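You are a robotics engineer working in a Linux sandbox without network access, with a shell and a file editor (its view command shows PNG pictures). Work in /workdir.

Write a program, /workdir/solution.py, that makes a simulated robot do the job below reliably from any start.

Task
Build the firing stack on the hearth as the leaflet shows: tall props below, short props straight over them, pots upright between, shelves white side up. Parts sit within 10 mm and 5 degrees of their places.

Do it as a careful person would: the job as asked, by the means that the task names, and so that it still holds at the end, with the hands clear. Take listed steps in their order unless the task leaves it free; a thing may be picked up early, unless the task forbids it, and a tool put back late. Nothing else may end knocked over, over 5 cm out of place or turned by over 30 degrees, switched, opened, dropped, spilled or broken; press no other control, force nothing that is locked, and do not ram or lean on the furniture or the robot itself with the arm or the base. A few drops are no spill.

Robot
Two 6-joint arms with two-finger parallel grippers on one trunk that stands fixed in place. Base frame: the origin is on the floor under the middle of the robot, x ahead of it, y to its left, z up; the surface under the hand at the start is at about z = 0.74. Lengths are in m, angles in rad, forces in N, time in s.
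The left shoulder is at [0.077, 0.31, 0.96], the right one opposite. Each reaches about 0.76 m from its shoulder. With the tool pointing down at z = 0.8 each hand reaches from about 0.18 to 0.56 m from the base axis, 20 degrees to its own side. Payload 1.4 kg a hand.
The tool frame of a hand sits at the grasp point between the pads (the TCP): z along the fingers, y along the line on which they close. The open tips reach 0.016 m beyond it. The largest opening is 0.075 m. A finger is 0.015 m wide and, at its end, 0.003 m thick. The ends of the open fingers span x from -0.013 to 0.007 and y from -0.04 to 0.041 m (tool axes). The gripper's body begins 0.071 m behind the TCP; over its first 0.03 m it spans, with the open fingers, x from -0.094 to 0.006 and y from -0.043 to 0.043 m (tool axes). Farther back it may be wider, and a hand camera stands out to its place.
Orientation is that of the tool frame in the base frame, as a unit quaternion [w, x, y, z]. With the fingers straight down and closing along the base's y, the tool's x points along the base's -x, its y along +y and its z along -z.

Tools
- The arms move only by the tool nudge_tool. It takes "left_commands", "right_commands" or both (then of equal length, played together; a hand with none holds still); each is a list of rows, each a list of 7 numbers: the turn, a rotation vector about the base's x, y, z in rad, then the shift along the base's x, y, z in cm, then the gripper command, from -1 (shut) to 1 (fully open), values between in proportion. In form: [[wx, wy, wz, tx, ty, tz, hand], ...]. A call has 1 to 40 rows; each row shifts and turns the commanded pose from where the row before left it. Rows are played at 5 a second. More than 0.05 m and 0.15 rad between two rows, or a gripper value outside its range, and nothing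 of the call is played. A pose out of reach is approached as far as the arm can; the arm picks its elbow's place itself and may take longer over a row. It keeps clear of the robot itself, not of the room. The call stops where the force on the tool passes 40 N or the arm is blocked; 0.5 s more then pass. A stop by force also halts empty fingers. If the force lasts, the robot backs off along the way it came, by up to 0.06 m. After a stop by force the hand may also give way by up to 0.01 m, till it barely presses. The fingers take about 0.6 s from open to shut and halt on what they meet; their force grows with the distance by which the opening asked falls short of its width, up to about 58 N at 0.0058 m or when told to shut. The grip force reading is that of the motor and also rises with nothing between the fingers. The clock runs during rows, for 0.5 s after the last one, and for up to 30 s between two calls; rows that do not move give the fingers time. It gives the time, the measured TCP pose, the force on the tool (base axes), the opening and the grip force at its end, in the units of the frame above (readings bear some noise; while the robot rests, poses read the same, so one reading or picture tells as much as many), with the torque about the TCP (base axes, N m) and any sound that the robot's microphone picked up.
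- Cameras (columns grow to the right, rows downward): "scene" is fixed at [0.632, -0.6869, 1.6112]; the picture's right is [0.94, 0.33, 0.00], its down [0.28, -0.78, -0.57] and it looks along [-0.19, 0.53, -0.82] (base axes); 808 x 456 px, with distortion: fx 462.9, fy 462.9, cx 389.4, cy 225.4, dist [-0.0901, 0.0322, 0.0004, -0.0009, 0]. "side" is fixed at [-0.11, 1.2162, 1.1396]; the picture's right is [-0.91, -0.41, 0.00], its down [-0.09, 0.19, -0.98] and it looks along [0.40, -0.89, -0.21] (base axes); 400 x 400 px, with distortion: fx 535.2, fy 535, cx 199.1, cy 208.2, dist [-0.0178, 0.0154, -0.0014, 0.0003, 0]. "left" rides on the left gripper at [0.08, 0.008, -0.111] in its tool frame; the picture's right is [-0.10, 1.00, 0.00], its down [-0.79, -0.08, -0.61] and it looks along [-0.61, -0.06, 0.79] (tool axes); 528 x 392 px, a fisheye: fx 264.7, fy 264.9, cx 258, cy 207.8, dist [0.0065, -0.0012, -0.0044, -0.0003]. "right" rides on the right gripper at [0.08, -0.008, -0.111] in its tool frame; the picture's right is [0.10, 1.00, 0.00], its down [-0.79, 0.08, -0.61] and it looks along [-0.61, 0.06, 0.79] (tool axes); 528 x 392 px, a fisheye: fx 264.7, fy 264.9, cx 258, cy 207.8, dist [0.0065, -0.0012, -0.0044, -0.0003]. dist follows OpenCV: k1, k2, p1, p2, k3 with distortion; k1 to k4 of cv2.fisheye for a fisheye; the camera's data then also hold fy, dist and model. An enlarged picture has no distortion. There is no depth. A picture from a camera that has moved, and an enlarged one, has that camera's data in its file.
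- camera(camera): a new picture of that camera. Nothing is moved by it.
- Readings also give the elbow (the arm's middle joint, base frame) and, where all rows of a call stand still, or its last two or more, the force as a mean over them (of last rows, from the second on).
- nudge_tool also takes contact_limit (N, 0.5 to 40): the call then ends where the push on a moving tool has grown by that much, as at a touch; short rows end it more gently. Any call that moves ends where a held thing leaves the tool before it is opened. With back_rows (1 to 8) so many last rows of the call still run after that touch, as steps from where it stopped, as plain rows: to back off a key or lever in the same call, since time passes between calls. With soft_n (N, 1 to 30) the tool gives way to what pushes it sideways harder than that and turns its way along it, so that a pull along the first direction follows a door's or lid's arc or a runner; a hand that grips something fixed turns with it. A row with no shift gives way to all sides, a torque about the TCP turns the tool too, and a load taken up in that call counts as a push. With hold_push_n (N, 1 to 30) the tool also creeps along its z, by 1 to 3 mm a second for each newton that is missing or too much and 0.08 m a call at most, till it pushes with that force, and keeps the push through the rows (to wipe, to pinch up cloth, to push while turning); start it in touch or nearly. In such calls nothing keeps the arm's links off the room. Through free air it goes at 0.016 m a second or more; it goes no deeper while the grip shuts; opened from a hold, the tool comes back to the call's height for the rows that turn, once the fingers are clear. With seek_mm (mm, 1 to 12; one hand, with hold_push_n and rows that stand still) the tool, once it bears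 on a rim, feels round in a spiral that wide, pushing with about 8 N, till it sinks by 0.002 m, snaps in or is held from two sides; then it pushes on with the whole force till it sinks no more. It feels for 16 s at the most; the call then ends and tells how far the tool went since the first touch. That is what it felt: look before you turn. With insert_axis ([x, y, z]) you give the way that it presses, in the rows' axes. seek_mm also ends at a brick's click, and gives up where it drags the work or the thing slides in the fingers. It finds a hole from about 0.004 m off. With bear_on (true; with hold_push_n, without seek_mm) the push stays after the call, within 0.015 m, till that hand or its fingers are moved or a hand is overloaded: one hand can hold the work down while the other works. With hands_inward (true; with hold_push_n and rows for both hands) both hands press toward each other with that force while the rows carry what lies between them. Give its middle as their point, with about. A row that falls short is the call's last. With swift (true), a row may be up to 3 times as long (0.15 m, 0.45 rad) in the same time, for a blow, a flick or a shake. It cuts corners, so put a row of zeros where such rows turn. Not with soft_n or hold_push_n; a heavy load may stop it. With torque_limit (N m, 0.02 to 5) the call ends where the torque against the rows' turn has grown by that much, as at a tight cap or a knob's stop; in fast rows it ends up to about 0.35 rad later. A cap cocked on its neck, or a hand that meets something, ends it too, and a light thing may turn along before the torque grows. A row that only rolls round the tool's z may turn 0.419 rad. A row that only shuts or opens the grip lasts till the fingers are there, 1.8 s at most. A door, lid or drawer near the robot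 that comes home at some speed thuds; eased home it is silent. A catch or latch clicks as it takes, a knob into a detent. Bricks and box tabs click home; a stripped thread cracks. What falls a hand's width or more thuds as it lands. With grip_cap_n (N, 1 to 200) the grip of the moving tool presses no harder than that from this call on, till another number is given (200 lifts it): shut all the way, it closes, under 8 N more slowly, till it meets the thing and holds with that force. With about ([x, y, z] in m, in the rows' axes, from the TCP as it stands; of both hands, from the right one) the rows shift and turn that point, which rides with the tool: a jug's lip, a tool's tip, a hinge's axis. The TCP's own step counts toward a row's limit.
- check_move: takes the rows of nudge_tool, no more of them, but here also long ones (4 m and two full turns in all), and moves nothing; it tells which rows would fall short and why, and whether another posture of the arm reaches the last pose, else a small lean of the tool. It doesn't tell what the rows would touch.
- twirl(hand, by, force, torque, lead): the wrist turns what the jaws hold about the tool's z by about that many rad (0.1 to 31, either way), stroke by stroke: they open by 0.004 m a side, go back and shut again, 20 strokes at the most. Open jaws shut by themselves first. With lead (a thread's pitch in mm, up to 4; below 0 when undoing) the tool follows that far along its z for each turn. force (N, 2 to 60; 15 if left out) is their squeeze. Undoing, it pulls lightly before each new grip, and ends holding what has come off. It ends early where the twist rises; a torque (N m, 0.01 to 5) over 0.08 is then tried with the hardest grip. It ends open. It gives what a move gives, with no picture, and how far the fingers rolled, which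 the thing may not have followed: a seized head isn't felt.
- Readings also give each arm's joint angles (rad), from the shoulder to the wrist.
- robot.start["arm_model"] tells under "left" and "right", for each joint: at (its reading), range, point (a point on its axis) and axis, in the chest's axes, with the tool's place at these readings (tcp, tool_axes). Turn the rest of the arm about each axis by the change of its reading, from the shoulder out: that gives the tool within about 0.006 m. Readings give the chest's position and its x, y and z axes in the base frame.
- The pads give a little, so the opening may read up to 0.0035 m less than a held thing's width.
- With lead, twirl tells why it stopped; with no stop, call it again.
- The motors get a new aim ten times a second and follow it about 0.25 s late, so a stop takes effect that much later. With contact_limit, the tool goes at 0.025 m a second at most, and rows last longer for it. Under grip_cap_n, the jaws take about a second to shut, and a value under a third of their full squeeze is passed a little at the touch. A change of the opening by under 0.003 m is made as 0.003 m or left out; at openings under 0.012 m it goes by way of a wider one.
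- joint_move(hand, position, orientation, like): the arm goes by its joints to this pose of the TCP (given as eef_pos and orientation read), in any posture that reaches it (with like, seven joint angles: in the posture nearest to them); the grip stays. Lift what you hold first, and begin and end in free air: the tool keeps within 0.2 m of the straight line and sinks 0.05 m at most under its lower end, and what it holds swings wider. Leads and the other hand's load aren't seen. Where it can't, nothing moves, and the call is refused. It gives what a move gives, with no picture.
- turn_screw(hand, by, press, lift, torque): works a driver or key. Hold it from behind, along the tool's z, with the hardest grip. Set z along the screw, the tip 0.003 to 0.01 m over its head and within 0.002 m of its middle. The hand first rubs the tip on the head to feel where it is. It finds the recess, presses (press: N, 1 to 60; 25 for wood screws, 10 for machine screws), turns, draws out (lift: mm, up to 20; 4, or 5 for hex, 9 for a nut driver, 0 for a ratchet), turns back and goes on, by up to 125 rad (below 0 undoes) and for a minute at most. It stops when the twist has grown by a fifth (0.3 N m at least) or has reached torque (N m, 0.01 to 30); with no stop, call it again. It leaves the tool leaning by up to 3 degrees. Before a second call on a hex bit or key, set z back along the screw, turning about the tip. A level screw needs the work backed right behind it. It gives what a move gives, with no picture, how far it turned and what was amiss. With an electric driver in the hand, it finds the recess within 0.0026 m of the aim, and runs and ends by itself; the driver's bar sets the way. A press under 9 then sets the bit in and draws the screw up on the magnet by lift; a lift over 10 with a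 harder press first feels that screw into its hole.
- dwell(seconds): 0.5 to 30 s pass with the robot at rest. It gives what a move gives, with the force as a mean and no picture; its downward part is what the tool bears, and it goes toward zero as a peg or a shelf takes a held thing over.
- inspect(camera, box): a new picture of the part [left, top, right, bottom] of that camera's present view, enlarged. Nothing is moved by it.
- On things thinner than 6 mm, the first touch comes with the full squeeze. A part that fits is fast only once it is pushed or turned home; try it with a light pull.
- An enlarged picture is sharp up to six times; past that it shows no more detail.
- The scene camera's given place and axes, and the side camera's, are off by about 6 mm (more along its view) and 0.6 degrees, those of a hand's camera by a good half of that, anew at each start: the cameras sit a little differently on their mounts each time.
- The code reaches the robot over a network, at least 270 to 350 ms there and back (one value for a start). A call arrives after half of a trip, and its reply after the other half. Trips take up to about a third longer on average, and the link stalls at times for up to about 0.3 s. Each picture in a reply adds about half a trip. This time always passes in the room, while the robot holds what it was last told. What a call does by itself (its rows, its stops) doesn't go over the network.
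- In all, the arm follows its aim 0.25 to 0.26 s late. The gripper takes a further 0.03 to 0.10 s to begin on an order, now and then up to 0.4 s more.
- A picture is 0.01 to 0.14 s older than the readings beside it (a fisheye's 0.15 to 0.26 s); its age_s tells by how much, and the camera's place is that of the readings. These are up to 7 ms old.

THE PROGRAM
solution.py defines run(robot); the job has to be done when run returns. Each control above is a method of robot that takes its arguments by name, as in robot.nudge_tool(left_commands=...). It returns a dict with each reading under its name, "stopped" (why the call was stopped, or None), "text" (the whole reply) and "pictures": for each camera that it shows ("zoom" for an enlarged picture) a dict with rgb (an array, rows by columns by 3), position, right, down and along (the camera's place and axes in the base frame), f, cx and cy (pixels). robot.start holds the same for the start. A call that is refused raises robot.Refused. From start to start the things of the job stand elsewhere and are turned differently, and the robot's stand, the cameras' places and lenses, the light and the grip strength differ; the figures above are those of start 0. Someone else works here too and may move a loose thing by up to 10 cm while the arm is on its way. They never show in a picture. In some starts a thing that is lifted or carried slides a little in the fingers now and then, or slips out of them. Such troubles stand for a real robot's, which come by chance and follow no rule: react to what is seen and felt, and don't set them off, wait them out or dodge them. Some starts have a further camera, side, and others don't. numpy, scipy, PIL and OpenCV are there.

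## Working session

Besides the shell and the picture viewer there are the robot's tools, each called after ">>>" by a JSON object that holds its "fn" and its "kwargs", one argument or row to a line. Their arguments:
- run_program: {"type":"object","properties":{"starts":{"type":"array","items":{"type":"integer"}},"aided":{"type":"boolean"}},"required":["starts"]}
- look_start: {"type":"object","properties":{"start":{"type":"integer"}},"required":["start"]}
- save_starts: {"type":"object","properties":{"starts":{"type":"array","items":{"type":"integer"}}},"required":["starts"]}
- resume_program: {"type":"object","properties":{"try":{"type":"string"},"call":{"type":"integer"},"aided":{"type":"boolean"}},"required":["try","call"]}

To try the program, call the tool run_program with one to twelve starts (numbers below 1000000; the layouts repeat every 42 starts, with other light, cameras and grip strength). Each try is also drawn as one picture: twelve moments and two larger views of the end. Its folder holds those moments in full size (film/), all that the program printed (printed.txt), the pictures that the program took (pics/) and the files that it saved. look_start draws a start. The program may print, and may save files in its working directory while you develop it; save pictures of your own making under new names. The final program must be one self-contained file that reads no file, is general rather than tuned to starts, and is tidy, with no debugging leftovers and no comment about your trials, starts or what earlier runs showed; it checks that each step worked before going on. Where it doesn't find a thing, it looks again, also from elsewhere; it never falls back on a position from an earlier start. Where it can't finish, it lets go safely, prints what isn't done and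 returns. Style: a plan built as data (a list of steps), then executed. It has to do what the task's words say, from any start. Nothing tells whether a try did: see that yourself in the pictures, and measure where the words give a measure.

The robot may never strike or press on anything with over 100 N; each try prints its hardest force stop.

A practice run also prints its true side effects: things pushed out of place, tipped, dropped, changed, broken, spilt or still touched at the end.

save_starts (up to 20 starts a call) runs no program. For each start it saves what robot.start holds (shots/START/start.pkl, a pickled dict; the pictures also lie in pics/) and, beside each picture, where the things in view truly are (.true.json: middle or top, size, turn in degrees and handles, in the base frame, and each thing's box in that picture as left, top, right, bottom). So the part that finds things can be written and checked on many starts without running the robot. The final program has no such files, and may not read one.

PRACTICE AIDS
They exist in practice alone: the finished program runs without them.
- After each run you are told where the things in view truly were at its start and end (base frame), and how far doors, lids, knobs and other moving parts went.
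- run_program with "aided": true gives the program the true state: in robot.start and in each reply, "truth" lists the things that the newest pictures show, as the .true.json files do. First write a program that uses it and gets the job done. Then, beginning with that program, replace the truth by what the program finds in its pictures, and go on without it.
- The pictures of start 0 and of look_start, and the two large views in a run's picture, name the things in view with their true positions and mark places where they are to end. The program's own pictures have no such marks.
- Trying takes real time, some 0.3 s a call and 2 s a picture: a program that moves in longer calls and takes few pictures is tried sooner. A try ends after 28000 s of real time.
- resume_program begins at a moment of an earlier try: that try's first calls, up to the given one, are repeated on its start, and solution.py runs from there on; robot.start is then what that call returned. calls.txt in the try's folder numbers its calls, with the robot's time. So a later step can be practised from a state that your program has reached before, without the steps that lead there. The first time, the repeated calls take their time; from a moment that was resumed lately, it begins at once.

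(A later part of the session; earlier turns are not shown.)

```bash
cd /workdir; cat src/a_head.py src/b_shapes.py src/b2_parts.py
```

```text
"""Build the kiln firing stack on the hearth, as the leaflet shows it.

The program keeps a map of the bench, fitted to the edges in its pictures.  Every picture of a hand
camera also tells where that hand truly is, which corrects the arm's model.  Grasps and paths are
searched against the map, and each part is steered onto its place by sight.
Lengths are in metres, angles in radians, and poses are 4 x 4 matrices in the base frame.
"""
import itertools
from contextlib import suppress
from dataclasses import dataclass
from functools import cached_property, partial
from typing import Callable

import cv2
import numpy as np
from scipy.spatial import ConvexHull
from scipy.spatial.transform import Rotation

MM = 1e-3
DEG = np.pi / 180
TABLE = 0.74
UP = np.array([0.0, 0.0, 1.0])
HANDS = ("left", "right")


# ---------------------------------------------------------------------------------------- geometry

def norm(v):
    return np.linalg.norm(v, axis=-1)


def unit(v):
    return v / np.maximum(norm(v), 1e-12)[..., None]


def wrap(angle):
    return (angle + np.pi) % (2 * np.pi) - np.pi


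def turn(vector):
    return Rotation.from_rotvec(np.reshape(vector, (-1, 3))).as_matrix().reshape(np.shape(vector) + (3,))


def frame(position=(0, 0, 0), rotation=np.eye(3)):
    """One pose or a stack of poses."""
    position, rotation = np.asarray(position, float), np.asarray(rotation, float)
    pose = np.zeros(np.broadcast_shapes(position.shape[:-1], rotation.shape[:-2]) + (4, 4))
    pose[..., :3, :3], pose[..., :3, 3], pose[..., 3, 3] = rotation, position, 1
    return pose


def upright(position, yaw=0.0):
    return frame(position, turn(np.multiply.outer(yaw, UP)))


def inverse(pose):
    back = np.swapaxes(pose[..., :3, :3], -1, -2)
    return frame(-(back @ pose[..., :3, 3:])[..., 0], back)


def carry(pose, points):
    """Points (n x 3) given in a frame, or in each of a stack of frames, as base points."""
    return np.asarray(points) @ np.swapaxes(pose[..., :3, :3], -1, -2) + pose[..., None, :3, 3]


def nudged(pose, step):
    """The pose shifted by step[:3] and turned about its own origin by step[3:], in base axes."""
    step = np.asarray(step, float)
    return frame(pose[..., :3, 3] + step[..., :3], turn(step[..., 3:]) @ pose[..., :3, :3])


def difference(pose, origin):
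    """The step that takes origin to pose."""
    spin = Rotation.from_matrix(pose[..., :3, :3] @ np.swapaxes(origin[..., :3, :3], -1, -2))
    return np.concatenate([pose[..., :3, 3] - origin[..., :3, 3], spin.as_rotvec()], -1)


def shifted(pose, shift):
    return frame(pose[..., :3, 3] + shift, pose[..., :3, :3])


def level_with(pose, other):
    return shifted(pose, (other[2, 3] - pose[2, 3]) * UP)


def yaw_of(pose):
    return np.arctan2(pose[..., 1, 0], pose[..., 0, 0])


def tilt_of(pose):
    return np.arccos(np.clip(pose[..., 2, 2], -1, 1))


def polar(radius, angle, height=0.0):
    return np.array([radius * np.cos(angle), radius * np.sin(angle), height])


def spread(*sigmas):
    return np.diag(np.square(sigmas))


def pivoted(cov, pivot, position):
    """A covariance of shifts and turns in the pivot's frame, restated in base axes for a body at position."""
    axes = pivot[:3, :3]
    change = np.block([[axes, np.cross(axes.T, position - pivot[:3, 3]).T], [np.zeros((3, 3)), axes]])
    return change @ cov @ change.T


# ------------------------------------------------------------------------------------------ shapes

COLOURS = {
    "table": (125, 125, 121), "hand": (42, 38, 35), "paper": (205, 198, 182),
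    "prop": (185, 140, 82), "prop top": (230, 192, 145), "prop bore": (120, 80, 42),
    "beaker": (102, 124, 142), "beaker rim": (172, 198, 218), "beaker inside": (78, 98, 116),
    "bowl": (142, 102, 90), "bowl rim": (218, 168, 153), "bowl inside": (168, 122, 110),
    "vase": (116, 136, 100), "vase rim": (145, 165, 125), "vase inside": (50, 60, 36),
    "shelf": (230, 223, 212), "shelf edge": (145, 104, 54),
    "hearth": (230, 211, 178), "hearth edge": (152, 136, 106), "band": (74, 69, 60),
    "ring": (185, 140, 82), "ring top": (220, 172, 115), "spot": (231, 225, 218),
    "pat": (118, 66, 38), "pat top": (172, 104, 68),
    "yellow cone": (160, 142, 66), "white cone": (172, 166, 154), "pink cone": (172, 128, 132),
}
COLOUR_INDEX = {name: i for i, name in enumerate(COLOURS)}
LOG_COLOURS = np.log(np.array(list(COLOURS.values()), float))


class Lathe:
    """A solid of revolution.  The profile lists (radius, height, colour up to the next point) in mm."""

    def __init__(self, profile, at=(0, 0, 0)):
        self.at = np.array(at, float)
        self.r, self.z = np.array([p[:2] for p in profile], float).T * MM
        self.colours = np.array([COLOUR_INDEX[p[2]] for p in profile[:-1]])
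        self.corners = self.at + [polar(r, a * DEG, z) for r, z in zip(self.r, self.z) for a in range(0, 360, 15)]

    def hit(self, origin, rays):
        """Distance and colour of the first surface along each ray."""
        o = origin - self.at
        r0, z0, rise, run = self.r[:-1], self.z[:-1], np.diff(self.z), np.diff(self.r)
        dx, dy, dz = rays.T[:, :, None]
        flat = rise == 0
        slope = run / np.where(flat, 1, rise)
        a, b = r0 + slope * (o[2] - z0), slope * dz
        qa, qb, qc = dx * dx + dy * dy - b * b, o[0] * dx + o[1] * dy - a * b, o[:2] @ o[:2] - a * a
        with np.errstate(invalid="ignore", divide="ignore"):
            root = np.sqrt(qb * qb - qa * qc)
            t = np.where(flat, (z0 - o[2]) / dz, np.stack([-qb - root, -qb + root]) / qa)
            part = np.where(flat, (np.hypot(o[0] + t * dx, o[1] + t * dy) - r0) / run, (o[2] + t * dz - z0) / rise)
            t = np.where((t > 0) & (part >= 0) & (part <= 1), t, np.inf).min(0)
        return t.min(1), self.colours[t.argmin(1)]

    def edges(self, eye, spacing):
        """Points and tangents of the circles and of the outline as seen from the eye."""
        eye = eye - self.at
        points, tangents = [], []
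        for r, z in zip(self.r, self.z):
            if r > 0:
                a = np.linspace(0, 2 * np.pi, int(np.clip(2 * np.pi * r / spacing, 12, 160)), endpoint=False)
                points.append(np.c_[r * np.cos(a), r * np.sin(a), 0 * a + z])
                tangents.append(np.c_[-np.sin(a), np.cos(a), 0 * a])
        for r, z, run, rise in zip(self.r, self.z, np.diff(self.r), np.diff(self.z)):
            cosine = (r + run / rise * (eye[2] - z)) / (norm(eye[:2]) + 1e-9) if rise > 0 else 1
            if abs(cosine) < 1:
                count = int(np.clip(rise / spacing, 1, 30))
                part = (np.arange(count) + 0.5) / count
                for a in np.arctan2(eye[1], eye[0]) + np.array([-1, 1]) * np.arccos(cosine):
                    line = np.array([run * np.cos(a), run * np.sin(a), rise])
                    points.append([r * np.cos(a), r * np.sin(a), z] + np.outer(part, line))
                    tangents.append(np.tile(unit(line), (count, 1)))
        return np.vstack(points) + self.at, np.vstack(tangents)


class Block:
    """A convex solid, given by its corners in mm."""

    def __init__(self, corners, colour, top=None):
        self.corners = np.array(corners, float) * MM
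        hull = ConvexHull(self.corners)
        self.normals, self.offsets = hull.equations[:, :3], hull.equations[:, 3]
        self.colours = np.where(self.normals[:, 2] > 0.9, COLOUR_INDEX[top or colour], COLOUR_INDEX[colour])
        self.lines = [self.corners[np.delete(hull.simplices[i], k)]
                      for i, others in enumerate(hull.neighbors) for k, j in enumerate(others)
                      if i < j and self.normals[i] @ self.normals[j] < 0.9999]

    def hit(self, origin, rays):
        rate = rays @ self.normals.T
        t = -(self.normals @ origin + self.offsets) / np.where(rate == 0, 1e-12, rate)
        entries = np.where(rate < 0, t, -np.inf)
        enter, leave = entries.max(1), np.where(rate >= 0, t, np.inf).min(1)
        return np.where((enter < leave) & (enter > 0), enter, np.inf), self.colours[entries.argmax(1)]

    def edges(self, eye, spacing):
        points, tangents = [], []
        for a, b in self.lines:
            count = int(np.clip(norm(b - a) / spacing, 1, 30))
            points.append(a + np.outer((np.arange(count) + 0.5) / count, b - a))
            tangents.append(np.tile(unit(b - a), (count, 1)))
        return np.vstack(points), np.vstack(tangents)


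@dataclass
class Shape:
    parts: list
    radius: float
    height: float

    @property
    def bound(self):
        return np.hypot(self.radius, self.height / 2) + MM

    @cached_property
    def corners(self):
        return np.vstack([part.corners for part in self.parts])


def pot(name, outside, wall, bevel):
    """A turned pot from the (radius, height) points of its outside; its rim is a ridge."""
    lip, height = outside[-1]
    profile = [(r, z, name) for r, z in [(0, 0), *outside[:-1]]]
    profile += [(lip, height - bevel, name + " rim"), (lip - wall / 2, height, name + " rim")]
    profile += [(r - wall, np.clip(z, wall, height - bevel), name + " inside") for r, z in outside[::-1]] + [(0, wall)]
    return Shape([Lathe(profile)], max(r for r, _ in outside) * MM, height * MM)


def tube(radius, bore, height, bevel, side, top, inside):
    profile = [(bore, 0, side), (radius - bevel, 0, side), (radius, bevel, side), (radius, height - bevel, side),
               (radius - bevel, height, top), (bore, height, inside), (bore, 0)]
    return Shape([Lathe(profile)], radius * MM, height * MM)


def box(xs, ys, zs):
    return list(itertools.product(xs, ys, zs))


# Sections of a finger in the tool frame (mm): z, least x, thickness, set-back of the inner face.
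FINGER = np.array([(16.6, -3.4, 2.5, 0), (10, -10.4, 3.8, 0), (-8, -25.6, 6.7, 0.3), (-24, -40, 13, 1.4),
                   (-42, -56, 20.6, 1.8), (-58, -94, 24, 1.8)])
FINGER_EDGE = 7.0
FULL_OPENING = 75.2 * MM


def hand_shape(opening, whole=True):
    """The two fingers and, if whole, a rough body behind them."""
    inner = opening / 2 / MM
    blocks = [Block([(x, side * (inner + y), z) for z, least, thick, back in pair for x, y in
                     ((least, back), (least, back + thick / 2), (FINGER_EDGE, back), (FINGER_EDGE, thick))], "hand")
              for side in (-1, 1) for pair in zip(FINGER, FINGER[1:])]
    return Shape(blocks + [Block(box((-96, 8), (-62, 62), (-92, -56)), "hand")] * whole, 0.16, 0.0)


HEARTH_HEIGHT = 40 * MM
CIRCLE = 54 * MM                        # rings, white spots and all that stands over them lie on this circle


def hearth_shape():
    """The x axis points to the ring at the back."""
    slab = Lathe([(108, 0, "hearth edge"), (108, 6, "band"), (108, 26, "hearth edge"), (108, 37, "hearth"),
                  (106, 40, "hearth"), (0, 40)])
    ring = [(19, 0, "ring"), (18, 5, "ring top"), (15, 5, "ring"), (13.3, 0)]
    rings = [Lathe(ring, polar(CIRCLE, a * DEG, HEARTH_HEIGHT)) for a in (0, 120, 240)]
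    spots = [Lathe([(22, 0.2, "spot"), (0, 0.2)], polar(CIRCLE, a * DEG, HEARTH_HEIGHT)) for a in (60, 180, 300)]
    return Shape([slab] + rings + spots, 108 * MM, 45 * MM)


def cone_pack_shape():
    """The x axis runs along the clay pat, from the yellow cone to the pink one."""
    pat = Block([(x * (22 - a), y * (10 - b), z) for x in (-1, 1) for y in (-1, 1)
                 for a, b in ((0.3, 2), (2, 0.3)) for z in (0.5, 11.8)], "pat", "pat top")
    cones = [Block([polar(r, a * DEG, z) + (x + lean, 0, 0) for r, z, lean in ((5.3, 11, 0), (1.1, 49.8, 5))
                    for a in (0, 120, 240)], colour)
             for x, colour in ((-13, "yellow cone"), (0, "white cone"), (13, "pink cone"))]
    return Shape([pat] + cones, 24 * MM, 50 * MM)


SHAPES = {
    "hearth": hearth_shape(),
    "tall prop": tube(12.45, 5, 75, 1, "prop", "prop top", "prop bore"),
    "short prop": tube(12.45, 5, 45, 1, "prop", "prop top", "prop bore"),
    "shelf": tube(81.5, 26.6, 10, 0.6, "shelf edge", "shelf", "shelf edge"),
    "beaker": pot("beaker", [(17.1, 0), (19.8, 5.6), (22.3, 60)], 3.2, 0.5),
    "bowl": pot("bowl", [(14.3, 0), (22.5, 12.4), (23.9, 32)], 3, 1.1),
    "vase": pot("vase", [(15.8, 0), (22.6, 17.1), (22.8, 32.6), (12, 52.2), (12.8, 62)], 3, 1.1),
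    "cone pack": cone_pack_shape(),
    "leaflet": Shape([Block([(x, y, z) for y in (-220, 220) for x, z in ((0, 0), (154, 246), (157, 244), (3, 0))],
                            "paper")], 0.27, 0.246),
}


def is_round(kind):
    return kind not in ("cone pack", "hearth", "leaflet")
```

```bash
cd /workdir; cat src/c_see.py
```

```text
# ------------------------------------------------------------------------------------------ seeing

FIXED = np.zeros((6, 6))
LENS_FIELD = 1.03
SHADE_BLIND = np.eye(3) - 0.7 / 3       # counts a change of hue for more than a change of brightness


class Thing:
    """Something on the map: its kind, the pose of the middle of its foot, and that pose's covariance."""

    def __init__(self, kind, pose, cov=FIXED, shape=None):
        self.kind, self.pose, self.cov = kind, pose, cov
        self.shape = shape or SHAPES[kind]

    @property
    def position(self):
        return self.pose[:3, 3]

    @property
    def middle(self):
        return carry(self.pose, [[0, 0, self.shape.height / 2]])[0]

    @property
    def corners(self):
        return carry(self.pose, self.shape.corners)

    @property
    def stands(self):
        return tilt_of(self.pose) < 1e-4

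    def leeway(self, shift, spin):
        """The covariance of its being off by that much; a thing that stands keeps its height and stays upright."""
        if self.stands:
            return spread(shift, shift, 0, 0, 0, 0 if is_round(self.kind) else spin)
        return pivoted(spread(shift, shift, shift / 2, spin, spin, spin), frame(self.middle), self.position)


class View:
    """A picture with its lens, the believed pose of its camera, and what rides along with that camera."""

    def __init__(self, picture):
        self.image = cv2.GaussianBlur(np.asarray(picture["rgb"], np.float32), (0, 0), 0.6)
        self.size = np.array(self.image.shape[1::-1])
        axes = np.column_stack([picture[key] for key in ("right", "down", "along")])
        self.given = frame(picture["position"], Rotation.from_matrix(axes).as_matrix())
        self.pose, self.cov, self.riders, self.blurs = self.given, FIXED, [], {}
        self.focal = np.array([picture["f"], picture.get("fy", picture["f"])], float)
        self.centre = np.array([picture["cx"], picture["cy"]], float)
        self.model, self.dist = picture.get("model"), picture.get("dist")
        self.enlarged = self.dist is None
        self.murk = 25 if self.enlarged else 8      # brightness below which changes count for less

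    def project(self, points, pose=None):
        """Pixels of base points; far outside the picture for points behind the camera."""
        x, y, z = np.moveaxis(carry(inverse(self.pose if pose is None else pose), points), -1, 0)
        r, k = np.hypot(x, y) + 1e-12, self.dist
        angle = np.arctan2(r, z)
        if self.model == "fisheye":
            a2 = angle * angle
            scale = angle * (1 + a2 * (k[0] + a2 * (k[1] + a2 * (k[2] + a2 * k[3])))) / r
            u, v = x * scale, y * scale
        else:
            u, v = x / np.maximum(z, 1e-6), y / np.maximum(z, 1e-6)
            if k is not None:
                r2 = u * u + v * v
                scale = 1 + r2 * (k[0] + r2 * (k[1] + r2 * k[4]))
                u, v = (u * scale + 2 * k[2] * u * v + k[3] * (r2 + 2 * u * u),
                        v * scale + 2 * k[3] * u * v + k[2] * (r2 + 2 * v * v))
        return np.where((angle < LENS_FIELD)[..., None], np.stack([u, v], -1) * self.focal + self.centre, -1e3)

    def shows(self, pixels, margin=3):
        return np.all((pixels > margin) & (pixels < self.size - 1 - margin), -1)

    @cached_property
    def grey(self):
        """The picture's colour cast, taken from the greyer half of its well lit pixels."""
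        pixels = self.image[::6, ::6].reshape(-1, 3)
        tints = hues(pixels[pixels.mean(1) > 0.8 * np.median(pixels)])
        return np.median(tints[norm(tints) <= np.median(norm(tints))], 0)

    def softened(self, width):
        """The logarithm of the picture, blurred for comparing colours that many pixels to each side of an edge."""
        if width not in self.blurs:
            logs = np.log(cv2.GaussianBlur(self.image, (0, 0), 0.5 * width) + self.murk)
            self.blurs[width] = logs @ SHADE_BLIND.astype(np.float32)
        return self.blurs[width]


def sample(image, pixels):
    """Bilinear values of an image at an array (n x m x 2) of pixels."""
    pixels = np.asarray(pixels, np.float32)
    return np.concatenate([cv2.remap(image, pixels[i:i + 30000], None, cv2.INTER_LINEAR,
                                     borderMode=cv2.BORDER_REPLICATE) for i in range(0, len(pixels), 30000)])


def cast(things, eye, rays):
    """Distance, colour and owner (index into things, or -1) of what each ray meets first."""
    depth = np.full(len(rays), np.inf)
    colour, owner = np.zeros(len(rays), int), np.full(len(rays), -1)
    for index, thing in enumerate(things):
        to = thing.middle - eye
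        near = np.flatnonzero(to @ to - np.maximum(rays @ to, 0) ** 2 < thing.shape.bound ** 2)
        if len(near):
            origin, local = carry(inverse(thing.pose), [eye])[0], rays[near] @ thing.pose[:3, :3]
            for part in thing.shape.parts:
                t, c = part.hit(origin, local)
                first = t < depth[near]
                depth[near[first]], colour[near[first]], owner[near[first]] = t[first], c[first], index
    return depth, colour, owner


class Outline:
    """The edges that the wanted things should show in a view, with the change of colour across each."""

    def __init__(self, view, things, wanted, spacing=4.0):
        scene = list(things) + [rider for rider in view.riders if rider not in things]
        eye = view.pose[:3, 3]
        points, tangents, owners = [np.zeros((0, 3))], [np.zeros((0, 3))], [np.zeros(0, int)]
        for thing in wanted:
            step = spacing * norm(thing.middle - eye) / view.focal[0]
            for part in thing.shape.parts:
                p, t = part.edges(carry(inverse(thing.pose), [eye])[0], step)
                points.append(carry(thing.pose, p))
                tangents.append(t @ thing.pose[:3, :3].T)
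                owners.append(np.full(len(p), scene.index(thing)))
        points, tangents, owners = (np.concatenate(a) for a in (points, tangents, owners))
        keep = view.shows(view.project(points))
        points, tangents, owners = points[keep], tangents[keep], owners[keep]

        rays, distance = unit(points - eye), norm(points - eye)
        across = unit(np.cross(rays, tangents)) / view.focal[0]
        (d0, c0, o0), (d1, c1, o1) = (cast(scene, eye, unit(rays + s * across)) for s in (-0.03, 0.03))
        keep = ((c0 != c1) | (o0 != o1)) & ((o0 == owners) | (o1 == owners))
        keep &= np.abs(np.minimum(d0, d1) - distance) < 4 * MM
        shaded_anew = np.array([tilt_of(thing.pose) > 25 * DEG for thing in scene])[owners] & (o0 == o1)
        points, tangents, owners, rays, across, c0, c1, any_colour = (
            a[keep] for a in (points, tangents, owners, rays, across, c0, c1, shaded_anew | view.enlarged))
        wide0, wide1 = (cast(scene, eye, unit(rays + s * across))[1] for s in (-1.7, 1.7))
        contrast = (LOG_COLOURS[wide1] - LOG_COLOURS[wide0]) @ SHADE_BLIND

        pixels = view.project(points)
        along = unit(view.project(points + 1e-5 * tangents) - pixels)
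        normals = np.c_[-along[:, 1], along[:, 0]]
        normals *= np.sign(np.sum(normals * (view.project(points + 0.1 * across) - pixels), 1))[:, None]
        keep = (norm(contrast) > 0.09) | any_colour & (wide0 != wide1)
        self.points, self.pixels, self.normals = points[keep], pixels[keep], normals[keep]
        self.contrast, self.any_colour = contrast[keep], any_colour[keep]
        self.clean = ((wide0 == c0) & (wide1 == c1))[keep]
        self.owners = np.array([wanted.index(thing) if thing in wanted else -1 for thing in scene])[owners[keep]]

    def likeness(self, change):
        """How well changes of colour (n x m x 3) agree with the expected ones; about 1 for a good match."""
        size, way = np.maximum(norm(self.contrast), 0.01)[:, None], unit(self.contrast)[:, None]
        agreed = np.sum(change * way, -1)
        score = (agreed - 0.5 * norm((change - agreed[..., None] * way) @ SHADE_BLIND)) / size
        score[self.any_colour] = norm(change[self.any_colour]) / 0.16 - 0.15
        return score

    def search(self, view, reach):
        """Offset (pixels, along the normal) of the best edge within reach of each point; nan if none."""
        offsets = np.arange(-reach - 1.5, reach + 1.51, 0.5)
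        strip = sample(view.image, self.pixels[:, None] + offsets[:, None] * self.normals[:, None])
        change = (strip[:, 4:] - strip[:, :-4]) / (strip.mean(1, keepdims=True) + view.murk) @ SHADE_BLIND
        score, offsets = self.likeness(change), offsets[2:-2]
        before, here, after = score[:, :-2], score[:, 1:-1], score[:, 2:]
        peaks = (here >= before) & (here > after) & (here > 0.15)
        merit = np.where(peaks, np.minimum(here, 0.7) * np.exp(-0.5 * (offsets[1:-1] / reach) ** 2), 0)
        rows, best = np.arange(len(score)), merit.argmax(1)
        a, b, c = before[rows, best], here[rows, best], after[rows, best]
        fine = 0.25 * (a - c) / np.minimum(a - 2 * b + c, -1e-9)
        return np.where(merit[rows, best] > 0, offsets[1:-1][best] + fine, np.nan)

    def match(self, view, pixels, width):
        """Mean agreement of the picture with the outline laid at each of several sets (m x n x 2) of pixels."""
        width = max(1.5, round(2 * width) / 2)
        logs = view.softened(width)
        pixels, side = np.swapaxes(pixels, 0, 1), width * self.normals[:, None]
        score = np.clip(self.likeness(sample(logs, pixels + side) - sample(logs, pixels - side)), -0.3, 0.8)
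        return np.mean(score * view.shows(pixels), 0)


def fit(views, things, wanted, reaches):
    """Move the cameras and the wanted things, within their covariances, till their edges lie on the pictures'.

    Returns for each view and thing the count of expected edge points and of those that were found, and
    the covariance of each camera and thing after the fit.
    """
    bodies = list(views) + list(wanted)
    priors = [body.pose for body in bodies]
    stiffness = [np.linalg.inv(body.cov + 1e-14 * np.eye(6)) for body in bodies]
    for reach in reaches:
        rows, misses, sigmas, tallies = [], [], [], []
        for v, view in enumerate(views):
            seen = [t for t in wanted if t in view.riders or not any(t in other.riders for other in views)]
            outline = Outline(view, things, seen)
            if not len(outline.points):
                continue
            miss = outline.search(view, reach)
            slope = np.stack([np.sum((view.project(outline.points + 1e-5 * axis) - outline.pixels)
                                     * outline.normals, 1) / 1e-5 for axis in np.eye(3)], 1)
            row, sigma = np.zeros((len(miss), 6 * len(bodies))), np.where(outline.clean, 0.5, 1.2)
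            for k, thing in enumerate(seen):
                own, at = outline.owners == k, 6 * bodies.index(thing)
                row[own, at:at + 6] = np.c_[slope[own], np.cross(outline.points[own] - thing.position, slope[own])]
                if thing not in view.riders:
                    lever = outline.points[own] - view.pose[:3, 3]
                    row[own, 6 * v:6 * v + 6] = -np.c_[slope[own], np.cross(lever, slope[own])]
                sigma[own] *= np.sqrt(1 + own.sum() / 40)
                tallies.append((view, thing, sum(map(len, misses)) + np.flatnonzero(own)))
            rows.append(row), misses.append(miss), sigmas.append(sigma)
        rows, misses = np.vstack(rows + [np.zeros((0, 6 * len(bodies)))]), np.concatenate(misses + [[]])
        sigmas, found = np.concatenate(sigmas + [[]]), np.isfinite(misses)
        misses = np.where(found, misses, 0)
        normal, pull = np.zeros((6 * len(bodies),) * 2), np.zeros(6 * len(bodies))
        for i, body in enumerate(bodies):
            normal[6 * i:6 * i + 6, 6 * i:6 * i + 6] = stiffness[i]
            pull[6 * i:6 * i + 6] = stiffness[i] @ difference(priors[i], body.pose)
        step = np.zeros(len(pull))
        for scale in np.geomspace(reach, max(0.2 * reach, 0.6), 5):
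            weight = found / (1 + ((misses - rows @ step) / scale) ** 2) ** 2 / sigmas ** 2
            information = normal + rows.T @ (weight[:, None] * rows)
            step = np.linalg.solve(information, pull + rows.T @ (weight * misses))
        for i, body in reversed(list(enumerate(bodies))):
            moved = nudged(body.pose, step[6 * i:6 * i + 6])
            if body in views:
                ride = moved @ inverse(body.pose)
                for rider in body.riders:
                    rider.pose = ride @ rider.pose
                    if rider in wanted:
                        priors[bodies.index(rider)] = ride @ priors[bodies.index(rider)]
            body.pose = moved
    good = found & (np.abs(misses - rows @ step) < 1.3)
    support = {(view, thing): (len(own), int(good[own].sum())) for view, thing, own in tallies}
    cov = np.linalg.inv(information)
    return support, {body: cov[6 * i:6 * i + 6, 6 * i:6 * i + 6] for i, body in enumerate(bodies)}


def align(view, things, wanted, pivot, span, step):
    """Turn the camera about the pivot, by up to span about each axis, to where the outline matches best."""
    outline = Outline(view, things, wanted, spacing=7.0)
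    if not len(outline.points):
        return
    ticks = np.arange(-round(span / step), round(span / step) + 1) * step
    spins = np.array([s for s in itertools.product(ticks, repeat=3) if norm(np.array(s)) < 1.15 * span])
    rides = frame(pivot, turn(spins)) @ frame(-pivot)
    score = outline.match(view, view.project(outline.points, rides @ view.pose), 0.55 * step * view.focal[0])
    ride = rides[score.argmax()]
    for body in [view] + view.riders:
        body.pose = ride @ body.pose


def tally(support, things):
    """Expected and found edge points of some things, over all the views of a fit."""
    return np.sum([(0, 0)] + [counts for (_, thing), counts in support.items() if thing in things], 0)


def borne_out(support, things, share=0.55, least=14):
    expected, found = tally(support, things)
    return found >= max(least, share * expected)


def hues(colours):
    logs = np.log(np.asarray(colours, float) + 4)
    return logs - logs.mean(-1, keepdims=True)


def true_colour(view, things, part):
    """How many sample pixels should show a coloured face of the part, and how many of them do."""
    pixels = np.clip(view.project(part.corners), 0, view.size)
    eye, distance = view.pose[:3, 3], norm(part.middle - view.pose[:3, 3])
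    ticks = np.linspace(-1, 1, 30) * part.shape.bound
    across = unit(np.cross(part.middle - eye, view.pose[:3, 0]))
    along = unit(np.cross(part.middle - eye, across))
    points = part.middle + np.array(list(itertools.product(ticks, ticks))) @ np.array([across, along])
    scene = [part] + [thing for thing in things if thing is not part] + view.riders
    pixel = 1.5 * distance / view.focal[0]
    casts = [cast(scene, eye, unit(points + pixel * way - eye)) for way in (across, -across, along, -along)]
    pixels, expected = view.project(points), hues(np.exp(LOG_COLOURS))[casts[0][1]]
    keep = np.all([owner == 0 for _, _, owner in casts], 0) & view.shows(pixels) & (norm(expected) > 0.15)
    if not keep.any():
        return np.zeros(2)
    seen = hues(sample(view.image, pixels[keep][:, None])[:, 0]) - view.grey
    agreed = np.sum(seen * unit(expected[keep]), 1)
    astray = norm(seen - agreed[:, None] * unit(expected[keep]))
    return np.array([keep.sum(), np.sum((agreed > 0.4 * norm(expected[keep])) & (astray < 0.07 + 0.3 * agreed))])


SLIDES = np.array([(x * MM, 0, z * MM, 0, swing * DEG, 0) for x in range(-20, 21, 2)
                   for z in range(-8, 33, 2) for swing in range(-28, 29, 4)])


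def track_load(view, things, part, tool):
    """Fit the held part to an enlarged view, allowing for a slide or a swing between the pads."""
    def oddness(poses):
        step = difference(poses @ frame(part.shape.height / 2 * UP), believed @ frame(part.shape.height / 2 * UP))
        drop = np.maximum(-step[..., 2:3], 0)
        return 12 * norm(step[..., :3] + drop * UP) + 3 * drop[..., 0] + 0.7 * norm(step[..., 3:])

    believed, guesses = part.pose, [part.pose]
    outline = Outline(view, things, [part], spacing=9.0)
    if len(outline.points):
        moves = tool @ nudged(np.eye(4), SLIDES) @ inverse(tool)
        scores = outline.match(view, view.project(carry(moves, outline.points)), 3.5) - 0.4 * oddness(moves @ believed)
        for _ in range(5):
            guesses.append(moves[scores.argmax()] @ believed)
            scores[norm((SLIDES - SLIDES[scores.argmax()]) * (1, 1, 1, 0, 0.03, 0)) < 4 * MM] = -1
    part.cov = pivoted(spread(0.7 * MM, 0.4 * MM, 0.7 * MM, 0.4 * DEG, 0.6 * DEG, 0.4 * DEG), tool, part.position)
    results = [(0.35, believed)]
    for part.pose in guesses:
        expected, found = tally(fit([view], things, [part], [6, 4, 3, 2])[0], [part])
        results.append((found / (expected + 10) - oddness(part.pose) + 0.07 * (len(results) == 1), part.pose))
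    part.cov, part.pose = FIXED, max(results, key=lambda result: result[0])[1]
```

```bash
cd /workdir; cat src/d_arm.py src/e_motion.py
```

```text
# -------------------------------------------------------------------------------------- kinematics
# Joints are kept in one form for both arms: heading, shoulder, elbow, wrist pitch, wrist yaw, roll.

UPPER_ARM, FOREARM, FOREARM_BEND, WRIST, SHOULDER_OFFSET = 0.264, 0.2523, 0.2402, 0.074, 0.02
TOOL_OFFSET = np.array([0.044, 0.0, 0.1663])
TOOL_DOWN = np.diag([-1.0, 1.0, -1.0])
JOINT_LOW = np.array([-2.0, -1.536, 0.5, -1.536, -1.536, -2.059])
JOINT_HIGH = np.array([2.0, 2.059, 3.054, 1.536, 1.536, 2.059])


def side_of(hand):
    return 1 if hand == "left" else -1


def shoulder_of(hand):
    return np.array([0.06, 0.3 * side_of(hand), 0.96])


def joints_from(reading, hand):
    q, side = reading[hand + "_joint angles"], side_of(hand)
    return np.array([-side * q[0], q[1], q[3], q[4], side * (q[5] - np.pi / 2), side * q[6]])


def tool_axes(yaw, pitch, roll=0.0):
    """The tool pointing down, then leant forward by pitch and headed to yaw; the camera trails it."""
    angles = np.stack(np.broadcast_arrays(yaw, -np.asarray(pitch), roll), -1)
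    return Rotation.from_euler("ZYX", angles.reshape(-1, 3)).as_matrix().reshape(angles.shape + (3,)) @ TOOL_DOWN


def forward(hand, joints):
    """The tool's pose, and the places of shoulder, elbow, wrist pitch joint and wrist centre."""
    heading, shoulder, elbow, pitch, yaw, roll = np.moveaxis(np.asarray(joints), -1, 0)
    out = np.stack([np.cos(heading), np.sin(heading), 0 * heading], -1)
    places = [shoulder_of(hand) + SHOULDER_OFFSET * out]
    for length, angle in ((UPPER_ARM, shoulder), (FOREARM, shoulder + elbow - FOREARM_BEND),
                          (WRIST, shoulder + elbow + pitch)):
        places.append(places[-1] + length * (np.sin(angle)[..., None] * out + np.cos(angle)[..., None] * UP))
    axes = tool_axes(heading, np.pi - shoulder - elbow - pitch, yaw) @ upright(0 * out, -roll)[..., :3, :3]
    return frame(places[-1] + axes @ TOOL_OFFSET, axes), np.stack(places, -2)


def solve(hand, pose):
    """Joints for a tool pose.  Where it is out of reach they lie beyond their limits."""
    axes = pose[..., :3, :3]
    centre = pose[..., :3, 3] - axes @ TOOL_OFFSET - shoulder_of(hand)
    heading = np.arctan2(centre[..., 1], centre[..., 0])
    local = upright(0 * centre, -heading)[..., :3, :3] @ axes
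    lean = np.arctan2(local[..., 0, 2], local[..., 2, 2]) % (2 * np.pi)
    yaw = np.arcsin(np.clip(local[..., 1, 2], -1, 1))
    roll = np.arctan2(-local[..., 1, 0], local[..., 1, 1])
    out = norm(centre[..., :2]) - SHOULDER_OFFSET - WRIST * np.sin(lean)
    up = centre[..., 2] - WRIST * np.cos(lean)
    cosine = (out ** 2 + up ** 2 - UPPER_ARM ** 2 - FOREARM ** 2) / (2 * UPPER_ARM * FOREARM)
    bend = np.arccos(np.clip(cosine, -1, 1))
    shoulder = np.arctan2(out, up) - np.arctan2(FOREARM * np.sin(bend), UPPER_ARM + FOREARM * np.cos(bend))
    elbow = bend + FOREARM_BEND
    return np.stack([heading, shoulder, elbow, lean - shoulder - elbow, yaw, roll], -1)


def room(joints):
    """How far the joints are from their nearest limit; the elbow's counts less, as it fades near full stretch."""
    return np.minimum((joints - JOINT_LOW) * [1, 1, 0.5, 1, 1, 1], JOINT_HIGH - joints).min(-1)


def levers(joints):
    """The lever (m) by which the hand's weight pulls on each joint."""
    _, shoulder, elbow, pitch, yaw, _ = np.moveaxis(joints, -1, 0)
    lean, hand = shoulder + elbow + pitch, 0.07
    on_pitch = (WRIST + hand * np.cos(yaw)) * np.sin(lean)
    on_elbow = on_pitch + FOREARM * np.sin(shoulder + elbow - FOREARM_BEND)
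    on_shoulder = on_elbow + UPPER_ARM * np.sin(shoulder)
    return np.stack([0 * yaw, on_shoulder, on_elbow, on_pitch, hand * np.cos(lean) * np.sin(yaw), 0 * yaw], -1)


# ------------------------------------------------------------------------------------------ moving

class Trouble(Exception):
    """Something did not work this time; the step may be tried again."""


# What the readings leave out: joint offsets, give (rad per m of lever), the arm's stand, its camera's seat.
ERROR_MEAN = np.r_[np.zeros(6), (0, 0.03, 0, 0.06, 0.14, 0), np.zeros(12)]
ERROR_SPREAD = np.r_[np.array([0.7, 0.7, 0.7, 3.5, 2.5, 3.5]) * DEG, (0, 0.01, 0.02, 0.03, 0.06, 0),
                     (0.02, 0.02, 0.015), np.array([0.5, 0.8, 2.0]) * DEG, (0.003, 0.004, 0.006), [0.4 * DEG] * 3]
ERROR_DRIFT = np.r_[(0.002, 0.001, 0.001, 0.002, 0.002, 0.003), np.zeros(18)]
CAMERA_NOISE = spread(*[0.3 * MM] * 3, *[0.05 * DEG] * 3)
SOFTNESS = np.array([0, 0.0094, 0.018, 0.085, 0.079, 0.109])    # of the joints, in rad per N m
SHELF_WEIGHT, PART_WEIGHT = 3.4, 0.55


class Arm:
    """One arm: where its fingers truly are, as learnt from its camera, and the calls that move them."""

    def __init__(self, robot, hand):
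        self.robot, self.hand = robot, hand
        self.read(robot.start)
        self.aim, self.opening = self.joints, FULL_OPENING
        self.held = self.in_hand = self.lost = None
        self.bumps = []                 # tool poses that something has kept this arm from reaching
        read_pose = forward(hand, self.joints)[0]
        self.bracket = self.mount = inverse(read_pose) @ View(robot.start["pictures"][hand]).given
        self.errors, self.doubt, self.mounts = ERROR_MEAN, spread(*ERROR_SPREAD), []
        self.learn(read_pose, spread(*[8 * MM] * 3, 1, 1, 1), inverse(self.bracket))

    def read(self, reply):
        self.joints, self.width = joints_from(reply, self.hand), reply[self.hand + "_width"]
        return reply

    # ---- the model

    def camera_at(self, joints, errors):
        offsets, give, stand, seat = np.split(errors, 4, -1)
        flange = forward(self.hand, joints + offsets + give * levers(joints))[0]
        return nudged(np.eye(4), stand) @ flange @ self.bracket @ nudged(np.eye(4), seat)

    def tool_at(self, joints):
        return self.camera_at(joints, self.errors) @ inverse(self.mount)

    @property
    def tool(self):
        return self.tool_at(self.joints)

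    def joints_for(self, pose):
        """The joint readings at which the tool is truly at this pose."""
        offsets, give, stand, seat = np.split(self.errors, 4)
        back = self.mount @ inverse(self.bracket @ nudged(np.eye(4), seat))
        bent = solve(self.hand, inverse(nudged(np.eye(4), stand)) @ pose @ back)
        return bent - offsets - give * levers(bent - offsets - give * levers(bent - offsets))

    def sag(self, joints):
        """How far the joints fall short of their aim under the weight of the held part."""
        if not self.held:
            return 0 * joints
        tools = forward(self.hand, joints[..., None, :] + 1e-6 * np.eye(7, 6, -1))[0]
        heights = carry(tools @ self.in_hand, [self.held.shape.height / 2 * UP])[..., 0, 2]
        weight = SHELF_WEIGHT if self.held.kind == "shelf" else PART_WEIGHT
        return weight * SOFTNESS * (heights[..., :1] - heights[..., 1:]) / 1e-6

    def linear(self, errors, ahead=np.eye(4)):
        """The camera's pose under these errors, and how it changes with each of them."""
        poses = self.camera_at(self.joints, errors + 1e-6 * np.eye(25, 24, -1)) @ ahead
        return poses[0], difference(poses[1:], poses[0]).T / 1e-6

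    def learn(self, pose, cov, ahead=np.eye(4)):
        """Kalman update of the errors from a measured pose of the camera, or of a frame ahead of it."""
        errors = self.errors
        for _ in range(3):
            expected, slope = self.linear(errors, ahead)
            gain = self.doubt @ slope.T @ np.linalg.inv(slope @ self.doubt @ slope.T + cov + CAMERA_NOISE)
            errors = self.errors + gain @ (difference(pose, expected) + slope @ (errors - self.errors))
        self.errors, self.doubt = errors, self.doubt - gain @ slope @ self.doubt

    # ---- the camera

    def view(self):
        """A new picture, with the camera where the arm's model expects it."""
        view = View(self.robot.camera(camera=self.hand)["pictures"][self.hand])
        self.doubt = self.doubt + spread(*ERROR_DRIFT)
        view.pose, slope = self.linear(self.errors)
        view.cov = 4 * (slope @ self.doubt @ slope.T + CAMERA_NOISE)
        view.riders = [Thing("hand", self.tool, shape=hand_shape(self.width))]
        if self.held:
            self.held.pose, self.held.cov = self.tool @ self.in_hand, FIXED
            view.riders.append(self.held)
        return view

    def enlarge(self, view, thing):
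        """An enlarged picture of a thing in the view that was just taken."""
        pixels = np.clip(view.project(thing.corners), 0, view.size)
        middle, half = (pixels.min(0) + pixels.max(0)) / 2, np.clip(np.ptp(pixels, axis=0).max() / 2 + 30, 85, 170)
        middle = np.clip(middle, half, view.size - 1 - half)
        reply = self.robot.inspect(camera=self.hand, box=[int(edge) for edge in (*middle - half, *middle + half)])
        close = View(reply["pictures"]["zoom"])
        close.pose, close.riders = view.pose @ inverse(view.given) @ close.given, view.riders
        return close

    def measure_fingers(self, view):
        """Find the open fingers in a picture, which tells how the camera sits on this hand."""
        hand = view.riders[0]
        fingers = Thing("hand", view.pose @ inverse(self.mount), spread(*[5 * MM] * 3, *[0.3 * DEG] * 3),
                        hand_shape(self.width, whole=False))
        cov, view.cov, view.riders = view.cov, FIXED, [fingers]
        if borne_out(fit([view], [], [fingers], [10, 8, 5, 3, 2])[0], [fingers], 0.3, 40):
            self.mounts.append(difference(inverse(fingers.pose) @ view.pose, self.bracket))
            self.mount = nudged(self.bracket, np.median(self.mounts, 0))
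        hand.pose, view.cov, view.riders = view.pose @ inverse(self.mount), cov, [hand]

    # ---- the moves

    def play(self, steps, **options):
        """Play steps of the tool, then rest a moment."""
        grip = -1.0 if self.held else 2 * self.opening / FULL_OPENING - 1
        rows = np.array([[*step[3:], *step[:3] * 100, grip] for step in np.vstack([steps, np.zeros(6)])]).tolist()
        for first in range(0, len(rows), 40):
            try:
                reply = self.robot.nudge_tool(**{self.hand + "_commands": rows[first:first + 40]}, **options)
                stopped = self.read(reply)["stopped"]
            except self.robot.Refused as refusal:
                stopped = str(refusal)
            if stopped:
                self.aim = self.joints
            if self.held and (self.width < 12 * MM or "left the tool" in (stopped or "")):
                self.held.pose, self.lost, self.held = self.tool @ self.in_hand, self.held, None
                raise Trouble(f"the {self.hand} hand has lost the {self.lost.kind}")
            if stopped:
                raise Trouble(f"the {self.hand} arm was stopped: {stopped}")

    def lead(self, legs, stride):
        """Lead the motors' aim along legs, each a run of joint angles, easing in and out of each."""
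        stride, spin = (min(stride, 0.03), 0.11) if self.held else (stride, 0.14)
        marks = [self.aim[None]]
        for leg in legs:
            leg = np.vstack([marks[-1][-1], leg])
            poses = forward(self.hand, leg)[0]
            steps = difference(poses[1:], poses[:-1])
            effort = np.r_[0, np.cumsum(np.maximum(norm(steps[:, :3]) / stride, norm(steps[:, 3:]) / spin))]
            time = np.linspace(0, 1, int(1.6 * effort[-1]) + 2)[1:]
            eased = effort[-1] * time ** 2 * (3 - 2 * time)
            marks.append(np.column_stack([np.interp(eased, effort, angles) for angles in leg.T]))
        poses = forward(self.hand, np.vstack(marks))[0]
        self.aim = marks[-1][-1]
        self.play(difference(poses[1:], poses[:-1]))

    def follow(self, legs):
        """Go through free air along legs, each a run of joint readings."""
        self.lead([leg - self.sag(leg) for leg in legs], 0.045)
        if norm(difference(self.tool_at(legs[-1][-1]), self.tool)[:3]) > 0.025:
            self.relax()
            raise Trouble(f"the {self.hand} arm was held up on its way")
        self.aim = self.joints - self.sag(self.joints)

    def glide(self, goal, stride=0.02):
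        """Move the tool a short way, straight to a pose."""
        way = np.linspace(0, 1, 9)[1:, None] * difference(goal, self.tool)
        joints = self.joints_for(nudged(self.tool, way))
        if room(joints[-1]) < -0.02:
            raise Trouble(f"the {self.hand} arm does not reach there")
        self.lead([joints + self.aim - self.joints], stride)

    def settle(self, goal, across, along):
        """Work off what the joints' friction leaves, till the tool is that near to the goal, across and in height."""
        for _ in range(6):
            miss = difference(goal, self.tool)
            if norm(miss[:2]) < across and abs(miss[2]) < along and norm(miss[3:]) < 1.2 * DEG:
                break
            self.glide(nudged(self.tool, 0.8 * miss))

    def lower(self, goal):
        """Go down to the goal in short steps, or till something holds the tool up."""
        stalled, left = 0.0, self.tool[2, 3] - goal[2, 3]
        while left > 1.7 * MM and stalled < (4 * MM if left < 3 * MM else 12 * MM):
            step = np.clip(left / 2, 2 * MM, 4 * MM if stalled else 12 * MM)
            self.glide(shifted(goal, (left - step) * UP), 0.005)
            before, left = left, self.tool[2, 3] - goal[2, 3]
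            stalled = 0.0 if before - left > 0.6 * step else stalled + step - (before - left)

    def relax(self):
        """Aim at where the arm is, so that it neither presses on anything nor holds it up."""
        self.lead([self.joints[None]], 0.01)

    def open(self, opening):
        self.opening, self.held = min(opening, FULL_OPENING), None
        self.play(np.zeros((1, 6)))

    def shut(self, part, force):
        self.held = part
        self.play(np.zeros((3, 6)), grip_cap_n=force)
```

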